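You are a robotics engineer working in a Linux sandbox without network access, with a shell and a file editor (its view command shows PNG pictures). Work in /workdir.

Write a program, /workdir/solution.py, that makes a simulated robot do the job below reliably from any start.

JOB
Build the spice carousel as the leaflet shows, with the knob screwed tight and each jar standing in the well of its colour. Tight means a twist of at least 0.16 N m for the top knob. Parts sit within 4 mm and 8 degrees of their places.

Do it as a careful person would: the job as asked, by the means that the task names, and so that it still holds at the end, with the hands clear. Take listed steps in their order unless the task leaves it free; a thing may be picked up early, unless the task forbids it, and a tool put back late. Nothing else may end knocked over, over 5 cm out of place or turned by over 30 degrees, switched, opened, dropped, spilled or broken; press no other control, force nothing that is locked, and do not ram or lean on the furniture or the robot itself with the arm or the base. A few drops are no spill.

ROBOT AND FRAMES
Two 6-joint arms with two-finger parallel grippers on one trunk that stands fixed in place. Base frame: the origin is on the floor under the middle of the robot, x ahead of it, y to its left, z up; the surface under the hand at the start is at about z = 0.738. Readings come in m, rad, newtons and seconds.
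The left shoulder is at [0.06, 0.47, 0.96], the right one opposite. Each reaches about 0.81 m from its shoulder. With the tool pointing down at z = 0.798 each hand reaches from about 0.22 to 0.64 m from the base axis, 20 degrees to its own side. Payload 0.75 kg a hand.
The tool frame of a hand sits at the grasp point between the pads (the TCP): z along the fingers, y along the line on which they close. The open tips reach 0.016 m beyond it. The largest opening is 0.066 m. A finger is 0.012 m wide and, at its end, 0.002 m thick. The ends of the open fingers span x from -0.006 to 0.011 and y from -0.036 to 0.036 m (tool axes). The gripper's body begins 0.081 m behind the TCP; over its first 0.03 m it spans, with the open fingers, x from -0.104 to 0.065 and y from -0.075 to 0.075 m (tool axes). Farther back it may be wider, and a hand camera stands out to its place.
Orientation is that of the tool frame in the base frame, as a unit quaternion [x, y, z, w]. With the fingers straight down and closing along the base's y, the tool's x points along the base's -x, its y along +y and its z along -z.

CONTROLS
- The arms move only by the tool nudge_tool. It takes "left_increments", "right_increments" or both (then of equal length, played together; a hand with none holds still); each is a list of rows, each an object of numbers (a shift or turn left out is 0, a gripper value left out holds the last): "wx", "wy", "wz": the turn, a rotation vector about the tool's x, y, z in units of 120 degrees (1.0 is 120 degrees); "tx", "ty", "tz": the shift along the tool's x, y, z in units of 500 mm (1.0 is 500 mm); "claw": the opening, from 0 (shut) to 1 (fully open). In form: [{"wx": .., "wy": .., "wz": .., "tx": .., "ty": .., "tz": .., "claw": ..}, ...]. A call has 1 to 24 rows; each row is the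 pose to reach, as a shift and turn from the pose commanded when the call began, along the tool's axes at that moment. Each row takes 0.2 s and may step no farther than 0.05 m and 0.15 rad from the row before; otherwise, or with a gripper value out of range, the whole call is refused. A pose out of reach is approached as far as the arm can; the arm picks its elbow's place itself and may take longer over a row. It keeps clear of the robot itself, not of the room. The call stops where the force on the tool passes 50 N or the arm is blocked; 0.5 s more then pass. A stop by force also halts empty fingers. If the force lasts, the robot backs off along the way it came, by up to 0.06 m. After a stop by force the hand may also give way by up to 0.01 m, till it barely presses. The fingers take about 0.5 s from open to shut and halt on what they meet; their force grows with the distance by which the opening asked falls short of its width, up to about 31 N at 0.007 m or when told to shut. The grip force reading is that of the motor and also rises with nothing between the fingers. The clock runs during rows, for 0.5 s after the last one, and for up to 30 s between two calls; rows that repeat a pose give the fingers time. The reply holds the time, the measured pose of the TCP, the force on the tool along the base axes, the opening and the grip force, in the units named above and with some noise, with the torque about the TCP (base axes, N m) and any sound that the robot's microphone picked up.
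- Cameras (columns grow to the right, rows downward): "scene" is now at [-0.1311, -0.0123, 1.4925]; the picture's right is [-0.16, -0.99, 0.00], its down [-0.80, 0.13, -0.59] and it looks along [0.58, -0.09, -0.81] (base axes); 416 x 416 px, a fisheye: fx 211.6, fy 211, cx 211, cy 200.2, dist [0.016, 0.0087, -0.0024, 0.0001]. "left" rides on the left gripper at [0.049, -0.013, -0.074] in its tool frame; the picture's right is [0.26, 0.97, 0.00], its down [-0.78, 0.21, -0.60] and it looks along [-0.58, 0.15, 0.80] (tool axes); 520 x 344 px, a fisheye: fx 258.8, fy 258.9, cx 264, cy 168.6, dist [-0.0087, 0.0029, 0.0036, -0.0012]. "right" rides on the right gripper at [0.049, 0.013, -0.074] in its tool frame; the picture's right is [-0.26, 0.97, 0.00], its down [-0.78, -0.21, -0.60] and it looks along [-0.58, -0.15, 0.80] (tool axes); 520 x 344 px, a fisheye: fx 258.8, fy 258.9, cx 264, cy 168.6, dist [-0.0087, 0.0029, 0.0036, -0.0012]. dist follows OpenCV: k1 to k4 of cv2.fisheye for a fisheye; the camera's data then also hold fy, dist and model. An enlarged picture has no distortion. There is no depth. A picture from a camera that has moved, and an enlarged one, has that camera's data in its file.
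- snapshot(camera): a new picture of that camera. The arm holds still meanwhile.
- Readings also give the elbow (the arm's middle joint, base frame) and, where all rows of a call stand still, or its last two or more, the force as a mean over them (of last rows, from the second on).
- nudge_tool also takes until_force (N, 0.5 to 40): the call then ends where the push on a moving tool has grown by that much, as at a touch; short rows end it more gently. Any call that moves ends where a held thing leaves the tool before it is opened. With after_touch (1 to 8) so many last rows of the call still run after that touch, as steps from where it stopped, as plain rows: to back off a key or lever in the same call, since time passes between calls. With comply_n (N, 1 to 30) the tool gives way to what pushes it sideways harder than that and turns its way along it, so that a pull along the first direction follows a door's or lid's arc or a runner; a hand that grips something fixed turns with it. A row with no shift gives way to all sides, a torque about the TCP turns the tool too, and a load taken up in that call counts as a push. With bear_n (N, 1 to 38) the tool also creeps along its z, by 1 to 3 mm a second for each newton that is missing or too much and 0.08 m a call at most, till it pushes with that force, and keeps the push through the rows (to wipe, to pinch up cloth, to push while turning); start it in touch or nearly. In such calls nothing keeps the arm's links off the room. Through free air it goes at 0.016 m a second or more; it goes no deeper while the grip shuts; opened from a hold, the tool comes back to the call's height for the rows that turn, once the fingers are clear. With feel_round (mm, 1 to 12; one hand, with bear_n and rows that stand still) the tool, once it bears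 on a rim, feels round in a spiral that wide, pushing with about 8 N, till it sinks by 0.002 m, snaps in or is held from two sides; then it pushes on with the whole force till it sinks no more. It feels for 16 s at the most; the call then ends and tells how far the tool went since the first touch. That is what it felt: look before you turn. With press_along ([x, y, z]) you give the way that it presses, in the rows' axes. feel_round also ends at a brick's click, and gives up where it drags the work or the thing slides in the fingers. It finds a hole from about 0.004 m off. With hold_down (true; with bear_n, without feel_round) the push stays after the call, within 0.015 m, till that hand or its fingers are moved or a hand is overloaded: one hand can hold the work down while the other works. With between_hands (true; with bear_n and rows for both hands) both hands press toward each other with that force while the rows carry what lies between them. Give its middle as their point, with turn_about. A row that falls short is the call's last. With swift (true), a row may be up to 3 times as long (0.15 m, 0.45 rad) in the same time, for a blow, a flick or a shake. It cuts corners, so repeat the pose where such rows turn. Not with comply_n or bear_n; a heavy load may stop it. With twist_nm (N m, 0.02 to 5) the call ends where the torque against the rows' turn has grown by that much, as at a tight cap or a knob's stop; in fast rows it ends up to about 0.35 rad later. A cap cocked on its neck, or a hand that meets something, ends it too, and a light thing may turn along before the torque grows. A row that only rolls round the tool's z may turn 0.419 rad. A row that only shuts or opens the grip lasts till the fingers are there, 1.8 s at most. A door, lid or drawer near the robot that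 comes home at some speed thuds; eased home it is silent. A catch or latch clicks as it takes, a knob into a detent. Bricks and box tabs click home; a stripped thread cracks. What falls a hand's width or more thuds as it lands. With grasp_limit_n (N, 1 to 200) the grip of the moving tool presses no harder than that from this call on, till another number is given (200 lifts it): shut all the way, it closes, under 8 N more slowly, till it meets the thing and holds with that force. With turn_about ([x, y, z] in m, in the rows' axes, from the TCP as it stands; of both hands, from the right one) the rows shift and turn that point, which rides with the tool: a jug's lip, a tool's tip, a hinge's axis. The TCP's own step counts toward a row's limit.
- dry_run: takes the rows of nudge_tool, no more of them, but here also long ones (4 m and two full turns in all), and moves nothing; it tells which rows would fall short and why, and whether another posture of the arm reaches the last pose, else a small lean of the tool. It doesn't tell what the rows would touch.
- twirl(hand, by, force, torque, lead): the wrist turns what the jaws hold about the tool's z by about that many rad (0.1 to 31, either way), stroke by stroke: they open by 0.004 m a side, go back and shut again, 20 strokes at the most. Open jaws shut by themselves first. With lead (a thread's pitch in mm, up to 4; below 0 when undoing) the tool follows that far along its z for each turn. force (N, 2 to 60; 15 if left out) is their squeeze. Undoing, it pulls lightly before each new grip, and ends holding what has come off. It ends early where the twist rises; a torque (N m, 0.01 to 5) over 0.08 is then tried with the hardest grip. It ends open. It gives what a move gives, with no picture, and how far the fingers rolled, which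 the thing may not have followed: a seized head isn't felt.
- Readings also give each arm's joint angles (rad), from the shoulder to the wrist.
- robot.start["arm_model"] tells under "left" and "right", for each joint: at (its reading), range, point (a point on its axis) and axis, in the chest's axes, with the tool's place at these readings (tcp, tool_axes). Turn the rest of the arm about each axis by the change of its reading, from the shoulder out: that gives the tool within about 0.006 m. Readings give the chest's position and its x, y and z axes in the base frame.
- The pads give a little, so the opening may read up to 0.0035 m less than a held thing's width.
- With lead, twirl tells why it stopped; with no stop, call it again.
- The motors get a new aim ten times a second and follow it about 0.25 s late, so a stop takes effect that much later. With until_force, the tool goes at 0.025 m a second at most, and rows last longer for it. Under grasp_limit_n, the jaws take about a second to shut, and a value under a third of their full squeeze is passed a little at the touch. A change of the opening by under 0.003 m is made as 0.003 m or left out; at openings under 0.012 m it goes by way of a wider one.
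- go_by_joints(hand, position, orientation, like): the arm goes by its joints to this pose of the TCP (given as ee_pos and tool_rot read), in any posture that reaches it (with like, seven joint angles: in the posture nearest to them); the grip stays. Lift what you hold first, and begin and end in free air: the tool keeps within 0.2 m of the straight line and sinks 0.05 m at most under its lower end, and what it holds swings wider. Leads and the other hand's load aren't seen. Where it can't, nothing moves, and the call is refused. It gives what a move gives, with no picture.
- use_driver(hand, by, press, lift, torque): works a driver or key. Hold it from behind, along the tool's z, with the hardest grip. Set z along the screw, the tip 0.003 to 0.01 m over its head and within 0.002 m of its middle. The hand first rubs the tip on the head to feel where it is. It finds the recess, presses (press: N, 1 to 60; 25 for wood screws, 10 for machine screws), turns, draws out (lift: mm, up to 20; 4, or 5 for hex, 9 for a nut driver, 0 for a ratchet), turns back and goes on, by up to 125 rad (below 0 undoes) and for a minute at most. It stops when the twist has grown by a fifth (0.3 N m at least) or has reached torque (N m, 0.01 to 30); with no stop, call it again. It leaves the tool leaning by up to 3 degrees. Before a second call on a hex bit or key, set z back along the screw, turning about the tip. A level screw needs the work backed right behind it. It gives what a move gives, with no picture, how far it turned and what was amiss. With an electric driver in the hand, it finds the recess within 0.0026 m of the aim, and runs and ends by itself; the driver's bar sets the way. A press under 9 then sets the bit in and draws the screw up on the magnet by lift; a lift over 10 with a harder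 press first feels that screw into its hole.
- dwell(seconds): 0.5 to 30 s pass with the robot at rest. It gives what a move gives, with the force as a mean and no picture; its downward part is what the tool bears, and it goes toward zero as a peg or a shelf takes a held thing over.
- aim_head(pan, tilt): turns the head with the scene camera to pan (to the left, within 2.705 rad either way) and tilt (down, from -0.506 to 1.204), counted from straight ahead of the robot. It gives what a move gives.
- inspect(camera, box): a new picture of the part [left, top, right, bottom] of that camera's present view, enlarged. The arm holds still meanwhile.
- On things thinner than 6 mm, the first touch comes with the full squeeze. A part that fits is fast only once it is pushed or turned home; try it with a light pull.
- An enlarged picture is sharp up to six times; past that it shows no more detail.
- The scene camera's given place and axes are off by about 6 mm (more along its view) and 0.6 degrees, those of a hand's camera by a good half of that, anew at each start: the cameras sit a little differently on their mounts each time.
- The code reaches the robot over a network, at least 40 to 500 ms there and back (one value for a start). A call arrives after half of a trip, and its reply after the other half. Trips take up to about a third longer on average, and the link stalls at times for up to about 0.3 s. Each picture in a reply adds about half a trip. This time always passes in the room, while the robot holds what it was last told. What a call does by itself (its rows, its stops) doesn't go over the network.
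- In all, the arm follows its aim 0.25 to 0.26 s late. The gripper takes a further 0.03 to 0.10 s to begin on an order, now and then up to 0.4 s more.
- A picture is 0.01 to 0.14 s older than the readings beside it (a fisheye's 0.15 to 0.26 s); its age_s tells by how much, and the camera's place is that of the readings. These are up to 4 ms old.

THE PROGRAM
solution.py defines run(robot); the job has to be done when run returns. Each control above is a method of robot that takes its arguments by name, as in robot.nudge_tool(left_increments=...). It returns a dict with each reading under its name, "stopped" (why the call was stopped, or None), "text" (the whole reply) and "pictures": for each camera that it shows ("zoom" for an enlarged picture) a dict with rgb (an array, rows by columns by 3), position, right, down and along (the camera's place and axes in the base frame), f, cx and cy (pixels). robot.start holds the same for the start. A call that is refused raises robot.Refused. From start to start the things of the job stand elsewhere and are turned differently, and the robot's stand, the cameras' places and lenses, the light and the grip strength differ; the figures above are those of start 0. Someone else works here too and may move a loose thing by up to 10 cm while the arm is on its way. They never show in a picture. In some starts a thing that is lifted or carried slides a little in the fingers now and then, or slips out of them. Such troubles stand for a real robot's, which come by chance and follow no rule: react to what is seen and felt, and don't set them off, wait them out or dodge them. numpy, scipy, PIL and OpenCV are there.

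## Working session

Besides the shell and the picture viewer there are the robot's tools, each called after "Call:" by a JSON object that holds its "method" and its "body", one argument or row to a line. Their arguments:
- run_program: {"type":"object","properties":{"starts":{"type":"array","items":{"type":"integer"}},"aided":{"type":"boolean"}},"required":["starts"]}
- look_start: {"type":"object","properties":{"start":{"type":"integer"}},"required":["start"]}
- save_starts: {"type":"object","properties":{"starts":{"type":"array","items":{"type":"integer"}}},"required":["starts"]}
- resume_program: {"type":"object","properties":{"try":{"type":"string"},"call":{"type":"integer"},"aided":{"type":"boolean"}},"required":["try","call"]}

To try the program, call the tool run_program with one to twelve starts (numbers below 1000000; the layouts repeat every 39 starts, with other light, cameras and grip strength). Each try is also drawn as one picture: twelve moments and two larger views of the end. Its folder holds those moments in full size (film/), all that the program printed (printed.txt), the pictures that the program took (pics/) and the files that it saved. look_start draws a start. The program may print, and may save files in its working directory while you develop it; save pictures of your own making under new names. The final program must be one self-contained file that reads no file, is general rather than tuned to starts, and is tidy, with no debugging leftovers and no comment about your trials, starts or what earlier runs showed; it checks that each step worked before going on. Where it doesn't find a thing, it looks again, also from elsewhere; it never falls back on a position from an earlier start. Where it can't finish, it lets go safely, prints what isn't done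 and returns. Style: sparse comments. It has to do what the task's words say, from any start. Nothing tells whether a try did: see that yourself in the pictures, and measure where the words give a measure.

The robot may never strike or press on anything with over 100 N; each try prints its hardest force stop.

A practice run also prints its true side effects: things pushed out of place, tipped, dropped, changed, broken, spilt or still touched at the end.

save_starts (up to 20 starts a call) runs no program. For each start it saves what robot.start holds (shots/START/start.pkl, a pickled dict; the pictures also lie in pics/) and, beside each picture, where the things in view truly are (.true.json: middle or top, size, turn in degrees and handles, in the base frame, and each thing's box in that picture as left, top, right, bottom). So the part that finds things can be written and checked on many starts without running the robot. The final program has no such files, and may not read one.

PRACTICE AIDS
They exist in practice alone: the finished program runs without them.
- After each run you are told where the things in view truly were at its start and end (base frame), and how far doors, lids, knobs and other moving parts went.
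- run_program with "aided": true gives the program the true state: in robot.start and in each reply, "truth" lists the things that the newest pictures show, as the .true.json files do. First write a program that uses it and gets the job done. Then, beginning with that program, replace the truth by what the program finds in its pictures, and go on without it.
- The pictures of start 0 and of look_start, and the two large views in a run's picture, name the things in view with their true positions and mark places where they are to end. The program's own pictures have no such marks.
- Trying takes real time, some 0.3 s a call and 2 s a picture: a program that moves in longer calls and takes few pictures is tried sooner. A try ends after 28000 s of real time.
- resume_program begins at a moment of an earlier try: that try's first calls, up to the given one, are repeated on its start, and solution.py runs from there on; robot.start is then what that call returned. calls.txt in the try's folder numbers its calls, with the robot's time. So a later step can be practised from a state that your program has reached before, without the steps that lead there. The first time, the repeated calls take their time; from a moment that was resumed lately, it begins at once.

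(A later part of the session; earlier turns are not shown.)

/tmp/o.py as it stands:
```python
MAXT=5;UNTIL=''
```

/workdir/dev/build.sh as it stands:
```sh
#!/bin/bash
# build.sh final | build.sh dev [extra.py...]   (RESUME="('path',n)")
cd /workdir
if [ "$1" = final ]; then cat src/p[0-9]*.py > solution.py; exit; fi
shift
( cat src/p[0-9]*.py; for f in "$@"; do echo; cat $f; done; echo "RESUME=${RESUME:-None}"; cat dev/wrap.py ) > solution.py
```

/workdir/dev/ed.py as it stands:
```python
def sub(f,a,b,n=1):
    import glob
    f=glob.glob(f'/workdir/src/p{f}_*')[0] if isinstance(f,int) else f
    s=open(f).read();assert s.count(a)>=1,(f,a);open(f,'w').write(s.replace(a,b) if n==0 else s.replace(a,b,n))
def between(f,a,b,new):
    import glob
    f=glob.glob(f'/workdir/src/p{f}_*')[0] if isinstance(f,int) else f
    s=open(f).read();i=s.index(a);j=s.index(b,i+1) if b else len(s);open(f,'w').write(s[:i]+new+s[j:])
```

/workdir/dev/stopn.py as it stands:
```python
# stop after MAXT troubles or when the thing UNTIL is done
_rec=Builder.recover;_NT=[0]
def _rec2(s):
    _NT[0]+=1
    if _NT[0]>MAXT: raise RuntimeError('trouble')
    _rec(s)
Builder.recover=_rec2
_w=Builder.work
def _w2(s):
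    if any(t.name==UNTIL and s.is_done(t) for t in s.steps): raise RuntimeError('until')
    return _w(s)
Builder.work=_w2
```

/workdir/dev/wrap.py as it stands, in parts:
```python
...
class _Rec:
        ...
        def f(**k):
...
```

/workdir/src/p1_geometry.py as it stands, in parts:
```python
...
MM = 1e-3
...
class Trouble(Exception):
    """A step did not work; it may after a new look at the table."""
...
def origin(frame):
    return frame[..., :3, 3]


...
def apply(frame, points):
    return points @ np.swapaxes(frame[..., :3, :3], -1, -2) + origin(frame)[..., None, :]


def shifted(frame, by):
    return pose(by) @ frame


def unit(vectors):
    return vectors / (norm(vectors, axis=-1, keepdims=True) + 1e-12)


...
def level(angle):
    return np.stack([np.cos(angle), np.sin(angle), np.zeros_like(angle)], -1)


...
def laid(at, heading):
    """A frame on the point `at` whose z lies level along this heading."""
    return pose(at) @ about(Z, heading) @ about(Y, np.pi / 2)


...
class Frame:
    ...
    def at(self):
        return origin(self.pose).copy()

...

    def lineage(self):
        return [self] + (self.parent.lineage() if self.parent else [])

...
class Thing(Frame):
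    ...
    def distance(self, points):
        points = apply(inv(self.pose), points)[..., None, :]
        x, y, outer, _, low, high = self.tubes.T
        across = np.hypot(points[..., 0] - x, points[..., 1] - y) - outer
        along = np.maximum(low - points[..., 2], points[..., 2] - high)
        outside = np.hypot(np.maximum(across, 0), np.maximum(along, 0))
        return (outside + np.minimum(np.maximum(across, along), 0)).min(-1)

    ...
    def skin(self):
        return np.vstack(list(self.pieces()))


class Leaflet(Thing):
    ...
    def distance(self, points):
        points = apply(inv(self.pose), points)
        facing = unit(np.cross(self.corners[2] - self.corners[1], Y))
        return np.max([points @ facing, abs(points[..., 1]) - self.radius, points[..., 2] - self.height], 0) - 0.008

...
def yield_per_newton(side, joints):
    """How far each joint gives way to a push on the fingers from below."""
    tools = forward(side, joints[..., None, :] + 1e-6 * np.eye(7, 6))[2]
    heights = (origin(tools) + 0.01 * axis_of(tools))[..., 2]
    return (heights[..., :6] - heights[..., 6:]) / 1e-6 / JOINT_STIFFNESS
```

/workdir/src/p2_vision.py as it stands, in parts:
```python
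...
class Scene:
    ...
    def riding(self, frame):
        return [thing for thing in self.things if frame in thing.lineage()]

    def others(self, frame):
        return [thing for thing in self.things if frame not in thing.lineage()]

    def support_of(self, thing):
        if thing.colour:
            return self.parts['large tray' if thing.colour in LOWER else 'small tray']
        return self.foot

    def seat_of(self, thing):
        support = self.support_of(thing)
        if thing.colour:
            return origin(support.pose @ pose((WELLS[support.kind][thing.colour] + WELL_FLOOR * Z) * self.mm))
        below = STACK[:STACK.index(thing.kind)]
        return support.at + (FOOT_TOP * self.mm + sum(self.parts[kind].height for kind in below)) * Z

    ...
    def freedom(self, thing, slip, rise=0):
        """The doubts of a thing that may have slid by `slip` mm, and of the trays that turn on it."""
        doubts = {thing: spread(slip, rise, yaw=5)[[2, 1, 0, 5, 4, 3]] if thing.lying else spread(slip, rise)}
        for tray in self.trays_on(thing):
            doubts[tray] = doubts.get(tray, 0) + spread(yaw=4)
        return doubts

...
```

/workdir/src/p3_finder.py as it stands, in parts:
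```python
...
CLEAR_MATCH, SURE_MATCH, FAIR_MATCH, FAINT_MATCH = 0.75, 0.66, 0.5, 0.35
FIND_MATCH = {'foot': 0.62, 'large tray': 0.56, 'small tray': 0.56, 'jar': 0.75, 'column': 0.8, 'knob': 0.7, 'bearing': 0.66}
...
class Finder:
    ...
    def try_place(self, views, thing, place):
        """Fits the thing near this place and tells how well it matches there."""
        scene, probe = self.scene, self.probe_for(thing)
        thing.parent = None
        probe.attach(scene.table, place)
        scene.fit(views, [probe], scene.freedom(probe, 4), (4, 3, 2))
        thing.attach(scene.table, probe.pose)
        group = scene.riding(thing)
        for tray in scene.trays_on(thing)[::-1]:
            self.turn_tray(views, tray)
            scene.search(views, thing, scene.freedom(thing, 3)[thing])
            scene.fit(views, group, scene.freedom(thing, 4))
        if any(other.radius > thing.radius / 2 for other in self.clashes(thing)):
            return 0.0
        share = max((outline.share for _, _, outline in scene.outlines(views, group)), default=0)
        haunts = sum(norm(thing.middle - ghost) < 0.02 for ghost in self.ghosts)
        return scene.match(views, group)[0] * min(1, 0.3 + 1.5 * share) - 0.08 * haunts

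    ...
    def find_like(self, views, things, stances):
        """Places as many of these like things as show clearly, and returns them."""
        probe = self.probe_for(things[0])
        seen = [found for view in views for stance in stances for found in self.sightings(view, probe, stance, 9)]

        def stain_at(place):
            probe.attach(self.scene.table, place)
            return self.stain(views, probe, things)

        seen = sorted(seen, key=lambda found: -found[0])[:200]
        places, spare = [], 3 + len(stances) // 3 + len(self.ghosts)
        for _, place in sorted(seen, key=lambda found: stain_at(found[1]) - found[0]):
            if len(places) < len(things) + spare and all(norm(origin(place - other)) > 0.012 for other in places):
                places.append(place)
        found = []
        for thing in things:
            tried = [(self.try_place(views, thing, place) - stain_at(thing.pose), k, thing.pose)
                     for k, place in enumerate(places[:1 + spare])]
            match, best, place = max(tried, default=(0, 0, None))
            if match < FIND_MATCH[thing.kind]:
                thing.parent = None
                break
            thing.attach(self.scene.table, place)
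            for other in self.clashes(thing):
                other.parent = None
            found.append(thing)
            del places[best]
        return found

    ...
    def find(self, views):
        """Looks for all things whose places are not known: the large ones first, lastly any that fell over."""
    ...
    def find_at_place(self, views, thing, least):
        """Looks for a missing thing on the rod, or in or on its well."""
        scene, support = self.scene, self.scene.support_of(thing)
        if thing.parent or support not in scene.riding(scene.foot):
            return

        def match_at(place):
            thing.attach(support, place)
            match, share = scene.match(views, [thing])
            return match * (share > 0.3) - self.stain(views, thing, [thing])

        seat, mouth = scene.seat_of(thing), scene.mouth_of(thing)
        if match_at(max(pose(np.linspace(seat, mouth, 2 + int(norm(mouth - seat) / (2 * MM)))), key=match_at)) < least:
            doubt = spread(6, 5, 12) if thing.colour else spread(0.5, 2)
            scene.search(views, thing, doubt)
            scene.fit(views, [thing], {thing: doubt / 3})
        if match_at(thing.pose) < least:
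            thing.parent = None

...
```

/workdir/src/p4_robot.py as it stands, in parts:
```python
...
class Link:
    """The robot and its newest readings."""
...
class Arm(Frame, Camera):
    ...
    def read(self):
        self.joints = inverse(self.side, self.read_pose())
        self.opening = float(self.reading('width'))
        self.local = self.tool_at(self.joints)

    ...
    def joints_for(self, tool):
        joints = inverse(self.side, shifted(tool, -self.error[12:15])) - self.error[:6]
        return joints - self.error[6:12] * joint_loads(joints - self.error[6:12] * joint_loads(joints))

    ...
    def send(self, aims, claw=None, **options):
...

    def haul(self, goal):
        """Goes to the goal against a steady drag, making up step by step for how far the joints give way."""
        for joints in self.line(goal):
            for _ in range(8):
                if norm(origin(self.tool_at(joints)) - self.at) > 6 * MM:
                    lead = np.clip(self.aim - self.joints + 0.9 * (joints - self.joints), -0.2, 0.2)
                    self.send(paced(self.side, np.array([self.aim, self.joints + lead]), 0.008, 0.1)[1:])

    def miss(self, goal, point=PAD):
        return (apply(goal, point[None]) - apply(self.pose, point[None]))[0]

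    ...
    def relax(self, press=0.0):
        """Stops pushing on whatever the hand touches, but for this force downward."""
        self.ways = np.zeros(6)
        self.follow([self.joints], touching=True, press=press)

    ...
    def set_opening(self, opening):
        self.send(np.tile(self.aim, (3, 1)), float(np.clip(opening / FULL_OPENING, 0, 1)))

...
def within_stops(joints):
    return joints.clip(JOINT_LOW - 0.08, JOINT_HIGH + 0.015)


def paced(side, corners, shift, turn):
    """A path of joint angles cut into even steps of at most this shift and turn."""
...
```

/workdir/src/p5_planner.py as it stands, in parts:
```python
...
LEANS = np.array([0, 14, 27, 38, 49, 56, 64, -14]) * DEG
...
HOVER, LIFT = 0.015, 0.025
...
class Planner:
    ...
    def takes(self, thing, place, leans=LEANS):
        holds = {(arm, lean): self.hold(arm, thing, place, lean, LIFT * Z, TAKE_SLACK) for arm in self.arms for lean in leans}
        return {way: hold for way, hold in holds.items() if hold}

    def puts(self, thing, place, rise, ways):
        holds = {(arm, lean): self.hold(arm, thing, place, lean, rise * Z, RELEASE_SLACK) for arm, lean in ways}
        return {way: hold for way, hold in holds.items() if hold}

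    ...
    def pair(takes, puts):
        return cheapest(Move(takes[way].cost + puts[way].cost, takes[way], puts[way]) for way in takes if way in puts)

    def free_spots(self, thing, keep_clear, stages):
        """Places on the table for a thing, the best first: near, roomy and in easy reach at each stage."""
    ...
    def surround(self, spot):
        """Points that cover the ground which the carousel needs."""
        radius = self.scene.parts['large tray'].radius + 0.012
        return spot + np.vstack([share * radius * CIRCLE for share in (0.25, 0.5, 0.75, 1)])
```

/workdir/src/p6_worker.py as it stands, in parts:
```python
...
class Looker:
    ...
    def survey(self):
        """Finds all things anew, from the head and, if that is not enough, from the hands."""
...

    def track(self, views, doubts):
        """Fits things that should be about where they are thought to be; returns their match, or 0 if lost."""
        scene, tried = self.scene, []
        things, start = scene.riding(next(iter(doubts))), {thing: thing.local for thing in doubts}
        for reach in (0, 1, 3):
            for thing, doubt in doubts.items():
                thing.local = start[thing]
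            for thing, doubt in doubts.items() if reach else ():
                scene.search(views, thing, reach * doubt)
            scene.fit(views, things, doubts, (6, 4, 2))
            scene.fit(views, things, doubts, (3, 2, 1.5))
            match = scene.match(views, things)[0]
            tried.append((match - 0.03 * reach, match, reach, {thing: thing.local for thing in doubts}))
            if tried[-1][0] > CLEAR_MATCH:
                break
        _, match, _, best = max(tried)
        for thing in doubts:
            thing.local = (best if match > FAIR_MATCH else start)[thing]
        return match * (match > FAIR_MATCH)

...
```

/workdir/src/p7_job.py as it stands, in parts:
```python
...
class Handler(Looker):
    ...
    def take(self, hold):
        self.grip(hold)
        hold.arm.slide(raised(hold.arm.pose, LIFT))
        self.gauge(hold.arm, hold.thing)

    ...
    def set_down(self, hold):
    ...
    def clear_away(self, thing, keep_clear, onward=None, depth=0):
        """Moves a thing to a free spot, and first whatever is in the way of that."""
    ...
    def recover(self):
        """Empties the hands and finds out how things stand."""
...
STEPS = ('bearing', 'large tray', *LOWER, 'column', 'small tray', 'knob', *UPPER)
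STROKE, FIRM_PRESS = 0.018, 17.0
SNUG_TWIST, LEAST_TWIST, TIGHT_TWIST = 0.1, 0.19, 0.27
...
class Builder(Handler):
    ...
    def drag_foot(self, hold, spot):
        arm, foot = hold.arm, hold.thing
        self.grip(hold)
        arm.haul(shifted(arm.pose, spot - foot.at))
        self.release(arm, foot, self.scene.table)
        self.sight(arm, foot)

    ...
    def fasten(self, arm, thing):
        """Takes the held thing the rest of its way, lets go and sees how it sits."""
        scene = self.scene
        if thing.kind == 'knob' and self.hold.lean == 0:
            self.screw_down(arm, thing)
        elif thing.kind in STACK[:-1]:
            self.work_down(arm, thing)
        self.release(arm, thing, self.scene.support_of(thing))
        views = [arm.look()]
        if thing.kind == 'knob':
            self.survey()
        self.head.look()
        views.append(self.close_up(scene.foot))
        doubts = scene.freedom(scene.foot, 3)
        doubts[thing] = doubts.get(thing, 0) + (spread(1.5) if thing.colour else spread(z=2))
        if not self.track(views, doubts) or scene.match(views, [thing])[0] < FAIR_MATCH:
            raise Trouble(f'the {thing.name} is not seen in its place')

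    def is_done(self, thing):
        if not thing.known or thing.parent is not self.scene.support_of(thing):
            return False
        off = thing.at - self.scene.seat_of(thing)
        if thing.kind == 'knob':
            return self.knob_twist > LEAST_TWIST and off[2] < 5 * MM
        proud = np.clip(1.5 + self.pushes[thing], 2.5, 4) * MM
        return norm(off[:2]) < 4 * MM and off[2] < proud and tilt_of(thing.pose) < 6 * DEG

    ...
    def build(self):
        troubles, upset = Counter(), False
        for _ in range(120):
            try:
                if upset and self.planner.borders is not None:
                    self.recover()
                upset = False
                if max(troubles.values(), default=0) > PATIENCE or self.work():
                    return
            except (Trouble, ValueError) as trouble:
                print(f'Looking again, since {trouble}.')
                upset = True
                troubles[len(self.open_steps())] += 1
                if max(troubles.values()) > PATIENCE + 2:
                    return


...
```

View /tmp/m.png

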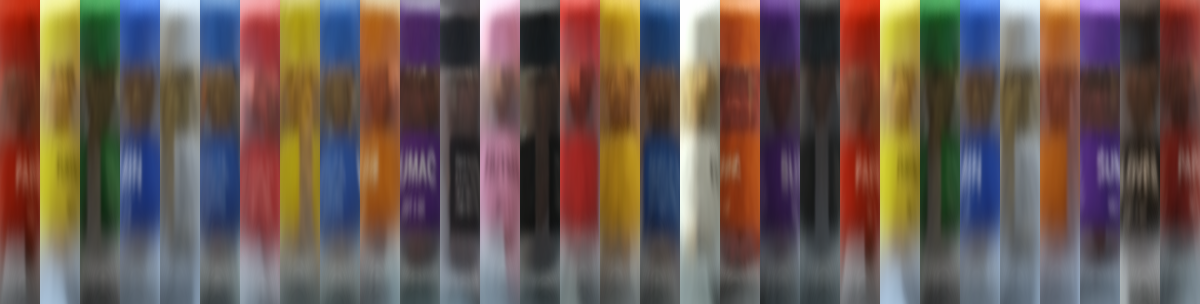

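```bash
cd /workdir && python3 - <<'E'
exec(open('dev/ed.py').read())
between(4,"    def haul(","    def miss(",'''    def haul(self, goal, lift):
        """Drags a heavy thing while bearing `lift` newtons of it, aiming ahead by as much as the joints give way."""
        start, way, lead = self.pose, self.miss(goal), np.zeros(3)
        self.relax(-lift)
        for share in np.r_[np.arange(0, 1, 0.01 / norm(way))[1:], np.ones(8)]:
            tool = shifted(start, share * way)
            joints = within_stops(self.joints_for(shifted(tool, lead)))
            aim = joints - self.lag(joints, self.ways) + lift * yield_per_newton(self.side, joints)
            self.send(paced(self.side, np.array([self.aim, aim]), 0.005, 0.1)[1:])
            miss = self.miss(tool) * [1, 1, 0]
            if share == 1 and norm(miss) < 5 * MM:
                return
            lead = np.clip(lead + min(0.4 * norm(miss), 6 * MM) * unit(miss), -0.06, 0.06)

''')
sub(7,"arm.haul(shifted(arm.pose, spot - foot.at))","arm.haul(shifted(arm.pose, spot - foot.at), FOOT_LIFT)")
sub(7,"STROKE, FIRM_PRESS = 0.018, 17.0","STROKE, FIRM_PRESS, FOOT_LIFT = 0.018, 17.0, 6.5")
sub(7,"doubts = scene.freedom(scene.foot, 3)","doubts = scene.freedom(scene.foot, 3, 1.5)")
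sub(7,"proud = np.clip(1.5 + self.pushes[thing], 2.5, 4) * MM","proud = np.clip(1 + 1.5 * self.pushes[thing], 2.5, 5.5) * MM")
sub(7,"""is not seen in its place')
""","""is not seen in its place')
        if self.pushes[thing] > 2 and not self.is_done(thing):
            raise Trouble(f'the {thing.name} does not go all the way down')
""")
sub(7,"for _ in range(120):","for _ in range(70):")
sub(1,"""    def lineage(self):""",'''    def lose(self):
        """Cuts the frame loose where it was last known to be."""
        self.parent, self.local = None, self.pose

    def lineage(self):''')
sub(7,"""            thing.parent = None
            arm.set_opening(arm.opening""","""            thing.lose()
            arm.set_opening(arm.opening""")
between(6,"                    thing.parent = None\n        if self.hold:","    def track(","""                    thing.lose()
        nearly_placed = [thing for thing in scene.kit if not thing.parent and scene.support_of(thing) in scene.riding(scene.foot)
                         and norm((thing.at - scene.seat_of(thing))[:2]) < 0.05]
        for thing in nearly_placed:
            finder.find_at_place(views, thing, CLEAR_MATCH)
        finder.find(views)
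        for thing in nearly_placed:
            if not thing.parent:
                finder.find_at_place(views, thing, SURE_MATCH - 0.1)

""")
sub(3,"""        if thing.parent or support not in scene.riding(scene.foot):
            return
""","")
sub(3,"""            if match < FIND_MATCH[thing.kind]:
                thing.parent = None
""","""            if match < FIND_MATCH[thing.kind]:
                thing.parent, thing.local = None, np.eye(4)
""")
open('dev/stopn.py','a').write('''_call3=Link.call
def _call4(s,c,**k):
    if len(REC.log)>1600: raise RuntimeError('too long')
    return _call3(s,c,**k)
Link.call=_call4
''')
E
cat > dev/x_lay.py <<'E'
# experiment: drag the foot, lay things down, look, stand them up again
def _build(s):
    sc,P=s.scene,s.planner;rng=np.random.default_rng(1)
    def safe(f,n=3):
        for i in range(n):
            try: return f()
            except Trouble as e:
                print('T',e)
                if P.borders is not None: s.recover()
    safe(s.first_survey);safe(s.place_foot);laid_=[];keep=P.surround(sc.foot.at)
    def lay(t):
        tk={w:h for w,h in P.takes(t,t.pose,LEANS[5:7]).items() if not h.blockers}
        for spot,h in itertools.product(P.free_spots(t,keep,[])[:6] if tk else [],rng.uniform(0,7,8)):
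            place=laid(origin(spot)+t.radius*Z-t.height/2*level(h),h);m=P.pair(tk,P.puts(t,place,LIFT,tk))
            if m and not m.put.blockers and min(o.distance(apply(place,t.skin())).min() for o in sc.others(t))>.01:
                s.take(m.take);laid_.append(t);return s.set_down(m.put)
    for t in [sc.parts['column'],sc.jars['black'],sc.jars['white'],*sorted(sc.jars.values(),key=lambda j:-abs(j.at[1]))]:
        if len(laid_)<6 and t not in laid_ and t.known: safe(lambda:lay(t),1)
    s.hold=None;s.survey()
    for t in laid_[:3]:
        if t.known: safe(lambda:s.clear_away(t,keep),1)
    raise RuntimeError('end')
Builder.build=_build
E
dev/build.sh dev dev/trace.py /tmp/o.py dev/stopn.py dev/x_lay.py
```

```text
(no output)
```

Call:
{"method": "run_program", "body": {
  "starts": [13,14,16,17],
  "aided": true
}}

```text
start 13: the program ran to its end; ended at 683 s after 503 calls; force stops 0; side effects: none; picture: runs/039_start13/film.png
truly, at the start (base frame, m): carousel foot middle [0.438, -0.109, 0.843], turned -85.0 degrees; thrust bearing middle [0.308, -0.003, 0.746], turned 33.0 degrees; wooden column middle [0.607, -0.175, 0.77], turned -110.0 degrees; paprika jar middle [0.422, 0.089, 0.773], turned 55.0 degrees; turmeric jar middle [0.324, -0.472, 0.773], turned 70.0 degrees; oregano jar middle [0.442, 0.268, 0.773], turned -100.0 degrees; cumin jar middle [0.632, -0.072, 0.773], turned -87.0 degrees; ginger jar middle [0.437, -0.253, 0.773], turned -145.0 degrees; large carousel tray middle [0.601, 0.272, 0.757], turned 93.0 degrees; cayenne jar middle [0.548, 0.003, 0.773], turned -3.0 degrees; sumac jar middle [0.458, 0.342, 0.773], turned 141.0 degrees; cloves jar middle [0.402, 0.164, 0.773], turned -117.0 degrees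; nutmeg jar middle [0.585, 0.121, 0.773], turned 116.0 degrees; small carousel tray middle [0.488, -0.435, 0.778], turned -132.0 degrees; top knob middle [0.273, -0.358, 0.751], turned 10.0 degrees
truly, at the end (base frame, m): carousel foot middle [0.346, -0.031, 0.843], turned -86.0 degrees; thrust bearing middle [0.298, -0.165, 0.746], turned 3.0 degrees; wooden column middle [0.616, -0.182, 0.754], turned 113.0 degrees; paprika jar middle [0.422, 0.089, 0.773], turned 55.0 degrees; turmeric jar middle [0.329, -0.462, 0.773], turned -162.0 degrees; oregano jar middle [0.466, 0.243, 0.761], turned 167.0 degrees; cumin jar middle [0.632, -0.072, 0.773], turned -87.0 degrees; ginger jar middle [0.493, -0.251, 0.773], turned -128.0 degrees; large carousel tray middle [0.601, 0.272, 0.757], turned 93.0 degrees; cayenne jar middle [0.548, 0.003, 0.773], turned -3.0 degrees; sumac jar middle [0.476, 0.337, 0.761], turned 160.0 degrees; cloves jar middle [0.513, 0.134, 0.773], turned 116.0 degrees; nutmeg jar middle [0.608, 0.093, 0.761], turned -30.0 degrees; small carousel tray middle [0.488, -0.435, 0.778], turned -132.0 degrees; top knob middle [0.273, -0.358, 0.751], turned 10.0 degrees; leaflet middle [0.796, -0.1, 0.874], turned -92.0 degrees
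T the yellow jar has left the hand
T there is no way to move the column
[('_build', 2051)] RuntimeError('end')
calls 503 cpu 61

start 14: the program ran to its end; ended at 733 s after 490 calls; force stops 0; side effects: none; picture: runs/039_start14/film.png
truly, at the start (base frame, m): carousel foot middle [0.488, 0.046, 0.855], turned -85.0 degrees; thrust bearing middle [0.302, 0.08, 0.751], turned 66.0 degrees; wooden column middle [0.644, 0.202, 0.777], turned 134.0 degrees; paprika jar middle [0.571, 0.263, 0.78], turned 89.0 degrees; turmeric jar middle [0.294, -0.226, 0.78], turned 106.0 degrees; oregano jar middle [0.384, 0.172, 0.78], turned -123.0 degrees; cumin jar middle [0.31, -0.09, 0.78], turned 163.0 degrees; ginger jar middle [0.374, -0.008, 0.78], turned -65.0 degrees; large carousel tray middle [0.594, 0.42, 0.763], turned 162.0 degrees; cayenne jar middle [0.512, -0.095, 0.78], turned -151.0 degrees; sumac jar middle [0.412, 0.443, 0.78], turned 102.0 degrees; cloves jar middle [0.617, 0.064, 0.78], turned -3.0 degrees; nutmeg jar middle [0.484, 0.258, 0.78], turned -5.0 degrees; small carousel tray middle [0.536, -0.308, 0.785], turned -134.0 degrees; top knob middle [0.57, 0.187, 0.756], turned 63.0 degrees
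truly, at the end (base frame, m): carousel foot middle [0.341, 0.04, 0.855], turned -93.0 degrees; thrust bearing middle [0.375, 0.292, 0.751], turned 97.0 degrees; wooden column middle [0.496, 0.037, 0.777], turned -2.0 degrees; paprika jar middle [0.603, 0.267, 0.767], turned 160.0 degrees; turmeric jar middle [0.294, -0.226, 0.78], turned 106.0 degrees; oregano jar middle [0.384, 0.172, 0.78], turned -123.0 degrees; cumin jar middle [0.31, -0.09, 0.78], turned 163.0 degrees; ginger jar middle [0.409, -0.163, 0.78], turned -70.0 degrees; large carousel tray middle [0.594, 0.42, 0.763], turned 162.0 degrees; cayenne jar middle [0.512, -0.095, 0.78], turned -151.0 degrees; sumac jar middle [0.414, 0.431, 0.767], turned -64.0 degrees; cloves jar middle [0.605, 0.062, 0.78], turned 13.0 degrees; nutmeg jar middle [0.483, 0.253, 0.767], turned -13.0 degrees; small carousel tray middle [0.536, -0.308, 0.785], turned -134.0 degrees; top knob middle [0.57, 0.187, 0.756], turned 63.0 degrees
[('_build', 2051)] RuntimeError('end')
calls 490 cpu 54

start 16: the program ran to its end; ended at 910 s after 539 calls; force stops 0; side effects: none; picture: runs/039_start16/film.png
truly, at the start (base frame, m): carousel foot middle [0.557, -0.142, 0.844], turned -97.0 degrees; thrust bearing middle [0.391, 0.12, 0.748], turned -136.0 degrees; wooden column middle [0.572, -0.03, 0.772], turned -12.0 degrees; paprika jar middle [0.43, -0.014, 0.775], turned 103.0 degrees; turmeric jar middle [0.473, -0.264, 0.775], turned 93.0 degrees; oregano jar middle [0.431, 0.347, 0.775], turned -50.0 degrees; cumin jar middle [0.351, -0.221, 0.775], turned -65.0 degrees; ginger jar middle [0.272, -0.323, 0.775], turned -88.0 degrees; large carousel tray middle [0.692, 0.167, 0.759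], turned 11.0 degrees; cayenne jar middle [0.289, -0.421, 0.775], turned 88.0 degrees; sumac jar middle [0.354, -0.147, 0.775], turned 42.0 degrees; cloves jar middle [0.28, -0.029, 0.775], turned 2.0 degrees; nutmeg jar middle [0.485, 0.251, 0.775], turned -94.0 degrees; small carousel tray middle [0.458, -0.497, 0.779], turned -42.0 degrees; top knob middle [0.485, -0.349, 0.752], turned -82.0 degrees; leaflet middle [0.741, -0.224, 0.876], turned -94.0 degrees
truly, at the end (base frame, m): carousel foot middle [0.327, -0.017, 0.844], turned -86.0 degrees; thrust bearing middle [0.391, 0.12, 0.748], turned -136.0 degrees; wooden column middle [0.532, -0.079, 0.772], turned -30.0 degrees; paprika jar middle [0.448, 0.025, 0.775], turned 103.0 degrees; turmeric jar middle [0.471, -0.237, 0.762], turned 167.0 degrees; oregano jar middle [0.438, 0.339, 0.762], turned -20.0 degrees; cumin jar middle [0.351, -0.221, 0.775], turned -65.0 degrees; ginger jar middle [0.554, -0.283, 0.775], turned -151.0 degrees; large carousel tray middle [0.692, 0.167, 0.759], turned 11.0 degrees; cayenne jar middle [0.308, -0.434, 0.763], turned -64.0 degrees; sumac jar middle [0.354, -0.147, 0.775], turned 42.0 degrees; cloves jar middle [0.57, 0.042, 0.775], turned -55.0 degrees; nutmeg jar middle [0.485, 0.251, 0.775], turned -94.0 degrees; small carousel tray middle [0.458, -0.497, 0.779], turned -42.0 degrees; top knob middle [0.485, -0.349, 0.752], turned -82.0 degrees; leaflet middle [0.741, -0.224, 0.876], turned -94.0 degrees
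[('_build', 2051)] RuntimeError('end')
calls 539 cpu 52

start 17: the program ran to its end; ended at 1351 s after 581 calls; force stops 0; side effects: none; picture: runs/039_start17/film.png
truly, at the start (base frame, m): carousel foot middle [0.433, 0.003, 0.846], turned -99.0 degrees; thrust bearing middle [0.415, 0.15, 0.744], turned 109.0 degrees; wooden column middle [0.642, 0.021, 0.769], turned -102.0 degrees; paprika jar middle [0.461, 0.39, 0.772], turned -2.0 degrees; turmeric jar middle [0.249, -0.273, 0.772], turned 6.0 degrees; oregano jar middle [0.531, 0.363, 0.772], turned 54.0 degrees; cumin jar middle [0.339, -0.279, 0.772], turned -113.0 degrees; ginger jar middle [0.527, -0.149, 0.772], turned 20.0 degrees; large carousel tray middle [0.667, 0.305, 0.756], turned 88.0 degrees; cayenne jar middle [0.316, -0.013, 0.772], turned -59.0 degrees; sumac jar middle [0.561, 0.046, 0.772], turned -41.0 degrees; cloves jar middle [0.448, 0.314, 0.772], turned -87.0 degrees; nutmeg jar middle [0.568, 0.142, 0.772], turned -22.0 degrees; small carousel tray middle [0.493, -0.314, 0.777], turned -114.0 degrees; top knob middle [0.373, 0.247, 0.749], turned -163.0 degrees
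truly, at the end (base frame, m): carousel foot middle [0.358, 0.044, 0.846], turned -102.0 degrees; thrust bearing middle [0.472, 0.197, 0.744], turned 120.0 degrees; wooden column middle [0.642, 0.021, 0.769], turned -102.0 degrees; paprika jar middle [0.448, 0.309, 0.772], turned 172.0 degrees; turmeric jar middle [0.26, -0.27, 0.76], turned 167.0 degrees; oregano jar middle [0.544, 0.356, 0.759], turned -64.0 degrees; cumin jar middle [0.347, -0.218, 0.759], turned -19.0 degrees; ginger jar middle [0.52, -0.089, 0.772], turned -33.0 degrees; large carousel tray middle [0.667, 0.305, 0.756], turned 88.0 degrees; cayenne jar middle [0.304, -0.087, 0.772], turned -61.0 degrees; sumac jar middle [0.561, 0.046, 0.772], turned -41.0 degrees; cloves jar middle [0.531, 0.259, 0.772], turned -90.0 degrees; nutmeg jar middle [0.568, 0.142, 0.772], turned -22.0 degrees; small carousel tray middle [0.493, -0.314, 0.777], turned -114.0 degrees; top knob middle [0.373, 0.247, 0.749], turned -163.0 degrees
[('_build', 2051)] RuntimeError('end')
calls 581 cpu 386
```

```bash
cd /workdir && wc -l src/* && cat dev/build.sh && ls runs | tail -15 && cat src/p3_finder*
```

```text
  377 src/p1_geometry.py
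  276 src/p2_vision.py
  226 src/p3_finder.py
  285 src/p4_robot.py
  225 src/p5_planner.py
  176 src/p6_worker.py
  361 src/p7_job.py
 1926 total
#!/bin/bash
# build.sh final | build.sh dev [extra.py...]   (RESUME="('path',n)")
cd /workdir
if [ "$1" = final ]; then cat src/p[0-9]*.py > solution.py; exit; fi
shift
( cat src/p[0-9]*.py; for f in "$@"; do echo; cat $f; done; echo "RESUME=${RESUME:-None}"; cat dev/wrap.py ) > solution.py
037_start6
037_start8
037_start9
038_start10
038_start11
038_start12
038_start13
038_start14
038_start15
038_start2
038_start8
039_start13
039_start14
039_start16
039_start17
# ---------------------------------------------------------------- finding things

WORK_AREA = np.array([[0.17, -0.68], [0.84, 0.68]])
PAINT = {'red': (155, 54, 53), 'yellow': (182, 147, 58), 'green': (57, 105, 66), 'blue': (60, 92, 144),
         'white': (190, 183, 178), 'orange': (185, 104, 55), 'purple': (100, 67, 120), 'black': (60, 57, 56),
         'pink': (177, 118, 137), 'column': (160, 118, 72), 'knob': (35, 35, 35)}
CIRCLE = level(np.arange(24) * 15 * DEG)
CLEAR_MATCH, SURE_MATCH, FAIR_MATCH, FAINT_MATCH = 0.75, 0.66, 0.5, 0.35
FIND_MATCH = {'foot': 0.62, 'large tray': 0.56, 'small tray': 0.56, 'jar': 0.75, 'column': 0.8, 'knob': 0.7, 'bearing': 0.66}


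def tint(rgb):
    rgb = np.asarray(rgb) + 8.0
    grey = rgb.mean(-1, keepdims=True)
    return np.concatenate([(rgb - grey) / rgb.max(-1, keepdims=True), 0.25 * np.log(grey)], -1)


class Finder:
    """Finds things without knowing where they were. Ghosts are finds that a closer look did not bear out."""

    def __init__(self, scene):
        self.scene, self.ghosts = scene, []

    def free_field(self, view):
        """The picture's edges without those of the things already known."""
        taken = np.zeros(view.size[::-1], np.uint8)
        for thing in set(self.scene.things) - {self.scene.leaflet}:
            for piece in thing.pieces():
                pixels = view.project(apply(thing.pose, piece))
                if view.inside(pixels).any():
                    cv2.fillConvexPoly(taken, cv2.convexHull(np.clip(pixels, -2e3, 2e3).astype(np.int32)), 1)
        free = 1 - cv2.dilate(taken, np.ones((3, 3)))
        return np.dstack([view.edge_field(1.0) * free[..., None], free])

    def within_area(self, spots, margin=0.0):
        leaflet = self.scene.leaflet
        inside = (abs(spots[:, :2] - spots[:, :2].clip(*WORK_AREA)) <= margin).all(1)
        return inside & (leaflet.distance(spots) > -margin) if leaflet.known else inside

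    def sightings(self, view, thing, stance, count):
        """The best places in one picture for the thing in this stance, as (score, pose)."""
        table = self.scene.table
        middle = apply(stance, thing.height / 2 * Z[None])[0]
        z, block, pad = table.at[2] + middle[2], int(max(view.focal[0] / 16, 24)), 260
        field = np.pad(self.free_field(view), ((pad, pad), (pad, pad), (0, 0)))
        patches = np.lib.stride_tricks.sliding_window_view(field, (block, block), (0, 1))
        scores = np.zeros(view.size[::-1] + block, np.float32)
        for left, top in itertools.product(*(range(0, size, block) for size in view.size)):
            centre = np.array([left, top]) + block / 2
            spot = view.on_plane(centre, z)
            if not self.within_area(spot[None], 0.04)[0]:
                continue
            thing.attach(table, shifted(stance, spot - middle))
            outline, thing.parent = self.scene.outline(view, thing, alone=True), None
            every = 1 + len(outline.points) // 150
            corners = np.round(outline.pixels[::every] - block / 2).astype(int) + pad
            corners = np.clip(corners, 0, np.array(patches.shape[1::-1]) - 1)
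            hit = patches[corners[:, 1], corners[:, 0]]
            total = np.einsum('nkab,nk->ab', hit[:, :2], doubled(outline.normals[::every]).astype(np.float32))
            scores[top:top + block, left:left + block] = total / (0.65 * hit[:, 2].sum(0) + 0.35 * len(hit) + 1e-6)
        peaks = np.argwhere((scores == cv2.dilate(scores, np.ones((13, 13)))) & (scores > 0.1))
        peaks = peaks[np.argsort(-scores[tuple(peaks.T)])]
        spots = view.on_plane(peaks[:, ::-1], z)
        free = self.within_area(spots)
        for other in self.scene.things:
            free &= (other.distance(spots) > 0.01) | (other.radius < thing.radius / 2)
        return [(scores[tuple(peaks[k])], shifted(stance, spots[k] - middle)) for k in np.flatnonzero(free)[:count]]

    def off_colour(self, views, thing, *colours):
        """How far from each colour the visible points of a tray's well, or round another thing's grip, are."""
        if thing.kind in WELLS:
            marks = (WELLS[thing.kind][colours[0]] + 23.5 * CIRCLE + WELL_RIM * Z) * self.scene.mm
        else:
            marks = thing.grip_width / 2 * CIRCLE + thing.tubes[0, 4:].mean() * Z
        marks = apply(thing.pose, marks)
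        seen = [sample(view.image, view.project(marks))[self.scene.visible(view, marks, thing)] for view in views]
        return np.array([norm(tint(np.vstack(seen)) - tint(PAINT[colour]), axis=1) for colour in colours])

    def stain(self, views, thing, models):
        """By how much a thing fails to show the colour of any of these, as a shadow or another part would."""
        colours = {model.colour or model.kind for model in models} & set(PAINT)
        offs = self.off_colour(views, thing, *colours) if colours else np.zeros(0)
        return max(np.median(offs, 1).min() - 0.22, 0) if offs.size else 0.0

    def turn_tray(self, views, tray):
        """Finds a tray's turn by the colours of its wells and of the jars in them."""
        views = sorted(views, key=lambda view: -self.scene.outline(view, tray).share)[:1]
        marks = [(tray, colour) for colour in WELLS[tray.kind]]
        marks += [(jar, jar.colour) for jar in self.scene.riding(tray) if jar.colour]

        def misfit(local):
            tray.local = local
            return np.concatenate([[0.5]] + [self.off_colour(views, *mark)[0] for mark in marks]).clip(0, 0.5).mean()

        tray.local = min(tray.local @ about(Z, np.arange(0, 360, 6) * DEG), key=misfit)
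        self.scene.search(views, tray, spread(yaw=9))

    def probe_for(self, thing):
        """A stand-in for a thing and all it bears, with only those edges that no turn changes."""
        probe, shapes = Thing(thing.kind), []
        probe.scale, probe.edges = thing.scale, []
        for part in self.scene.kit:
            if thing in part.lineage():
                x, y, z = origin(inv(thing.pose) @ part.pose) / thing.scale
                shapes.append(part.shape + [x, y, 0, 0, z, z])
                probe.edges += [edges if norm(tube[:2]) < 0.01 else '' for tube, edges in zip(shapes[-1], part.edges)]
        probe.shape = np.vstack(shapes)
        return probe

    def try_place(self, views, thing, place):
        """Fits the thing near this place and tells how well it matches there."""
        scene, probe = self.scene, self.probe_for(thing)
        thing.parent = None
        probe.attach(scene.table, place)
        scene.fit(views, [probe], scene.freedom(probe, 4), (4, 3, 2))
        thing.attach(scene.table, probe.pose)
        group = scene.riding(thing)
        for tray in scene.trays_on(thing)[::-1]:
            self.turn_tray(views, tray)
            scene.search(views, thing, scene.freedom(thing, 3)[thing])
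            scene.fit(views, group, scene.freedom(thing, 4))
        if any(other.radius > thing.radius / 2 for other in self.clashes(thing)):
            return 0.0
        share = max((outline.share for _, _, outline in scene.outlines(views, group)), default=0)
        haunts = sum(norm(thing.middle - ghost) < 0.02 for ghost in self.ghosts)
        return scene.match(views, group)[0] * min(1, 0.3 + 1.5 * share) - 0.08 * haunts

    def clashes(self, thing):
        def pierces(one, other):
            return other.distance(np.vstack([apply(one.pose, one.skin()), one.middle])).min() < -3 * MM

        return [other for other in self.scene.others(thing) if pierces(thing, other) or pierces(other, thing)]

    def find_like(self, views, things, stances):
        """Places as many of these like things as show clearly, and returns them."""
        probe = self.probe_for(things[0])
        seen = [found for view in views for stance in stances for found in self.sightings(view, probe, stance, 9)]

        def stain_at(place):
            probe.attach(self.scene.table, place)
            return self.stain(views, probe, things)

        seen = sorted(seen, key=lambda found: -found[0])[:200]
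        places, spare = [], 3 + len(stances) // 3 + len(self.ghosts)
        for _, place in sorted(seen, key=lambda found: stain_at(found[1]) - found[0]):
            if len(places) < len(things) + spare and all(norm(origin(place - other)) > 0.012 for other in places):
                places.append(place)
        found = []
        for thing in things:
            tried = [(self.try_place(views, thing, place) - stain_at(thing.pose), k, thing.pose)
                     for k, place in enumerate(places[:1 + spare])]
            match, best, place = max(tried, default=(0, 0, None))
            if match < FIND_MATCH[thing.kind]:
                thing.parent, thing.local = None, np.eye(4)
                break
            thing.attach(self.scene.table, place)
            for other in self.clashes(thing):
                other.parent = None
            found.append(thing)
            del places[best]
        return found

    def find_foot(self, views):
        """Finds the foot and sizes the kit by it."""
        scene, foot, seen = self.scene, self.scene.foot, []
        for scale, view in itertools.product((0.93, 0.975, 1.02, 1.07), views):
            scene.set_scale(scale)
            seen += [(score, scale, place) for score, place in self.sightings(view, foot, np.eye(4), 1)]
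        for _, scale, place in sorted(seen, key=lambda found: -found[0])[:5]:
            scene.set_scale(scale)
            foot.attach(scene.table, place)
            scene.fit(views, [foot], {foot: spread(10)}, (6, 4, 3, 2), scale_doubt=0.05)
            if scene.match(views, [foot])[0] > SURE_MATCH:
                return True
        foot.parent = None
        return False

    def find_leaflet(self, views):
        scene, leaflet, tried = self.scene, self.scene.leaflet, []
        for _, place in self.sightings(views[0], leaflet, np.eye(4), 8):
            leaflet.attach(scene.table, place)
            scene.search(views[:1], leaflet, spread(15, yaw=5))
            scene.fit(views, [leaflet], {leaflet: spread(10, yaw=3)}, (8, 5, 3, 2))
            tried.append((scene.match(views, [leaflet])[0], len(tried), leaflet.local))
        match, _, leaflet.local = max(tried, default=(0, 0, None))
        if match < 0.55:
            leaflet.parent = None

    def find(self, views):
        """Looks for all things whose places are not known: the large ones first, lastly any that fell over."""
        scene = self.scene
        searches = [(kind, [np.eye(4)]) for kind in FIND_MATCH]
        for kind in ('jar', 'column'):
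            searches.append((kind, laid(TUBES[kind][0][2] * scene.mm * Z, bearing_of(CIRCLE))))
        for kind, stances in searches:
            missing = [thing for thing in scene.kit if thing.kind == kind and not thing.parent]
            found = missing and self.find_like(views, missing, stances)
            if found and kind == 'jar':
                self.sort_jars(views, found, missing)

    def find_at_place(self, views, thing, least):
        """Looks for a missing thing on the rod, or in or on its well."""
        scene, support = self.scene, self.scene.support_of(thing)

        def match_at(place):
            thing.attach(support, place)
            match, share = scene.match(views, [thing])
            return match * (share > 0.3) - self.stain(views, thing, [thing])

        seat, mouth = scene.seat_of(thing), scene.mouth_of(thing)
        if match_at(max(pose(np.linspace(seat, mouth, 2 + int(norm(mouth - seat) / (2 * MM)))), key=match_at)) < least:
            doubt = spread(6, 5, 12) if thing.colour else spread(0.5, 2)
            scene.search(views, thing, doubt)
            scene.fit(views, [thing], {thing: doubt / 3})
        if match_at(thing.pose) < least:
            thing.parent = None

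    def sort_jars(self, views, found, missing):
        costs = [[np.median(np.r_[self.off_colour(views, jar, other.colour)[0], 0.5]) for other in missing] for jar in found]
        places = [jar.pose for jar in found]
        for jar in found:
            jar.parent = None
        for row, column in zip(*linear_sum_assignment(costs)):
            missing[column].attach(self.scene.table, places[row])
```

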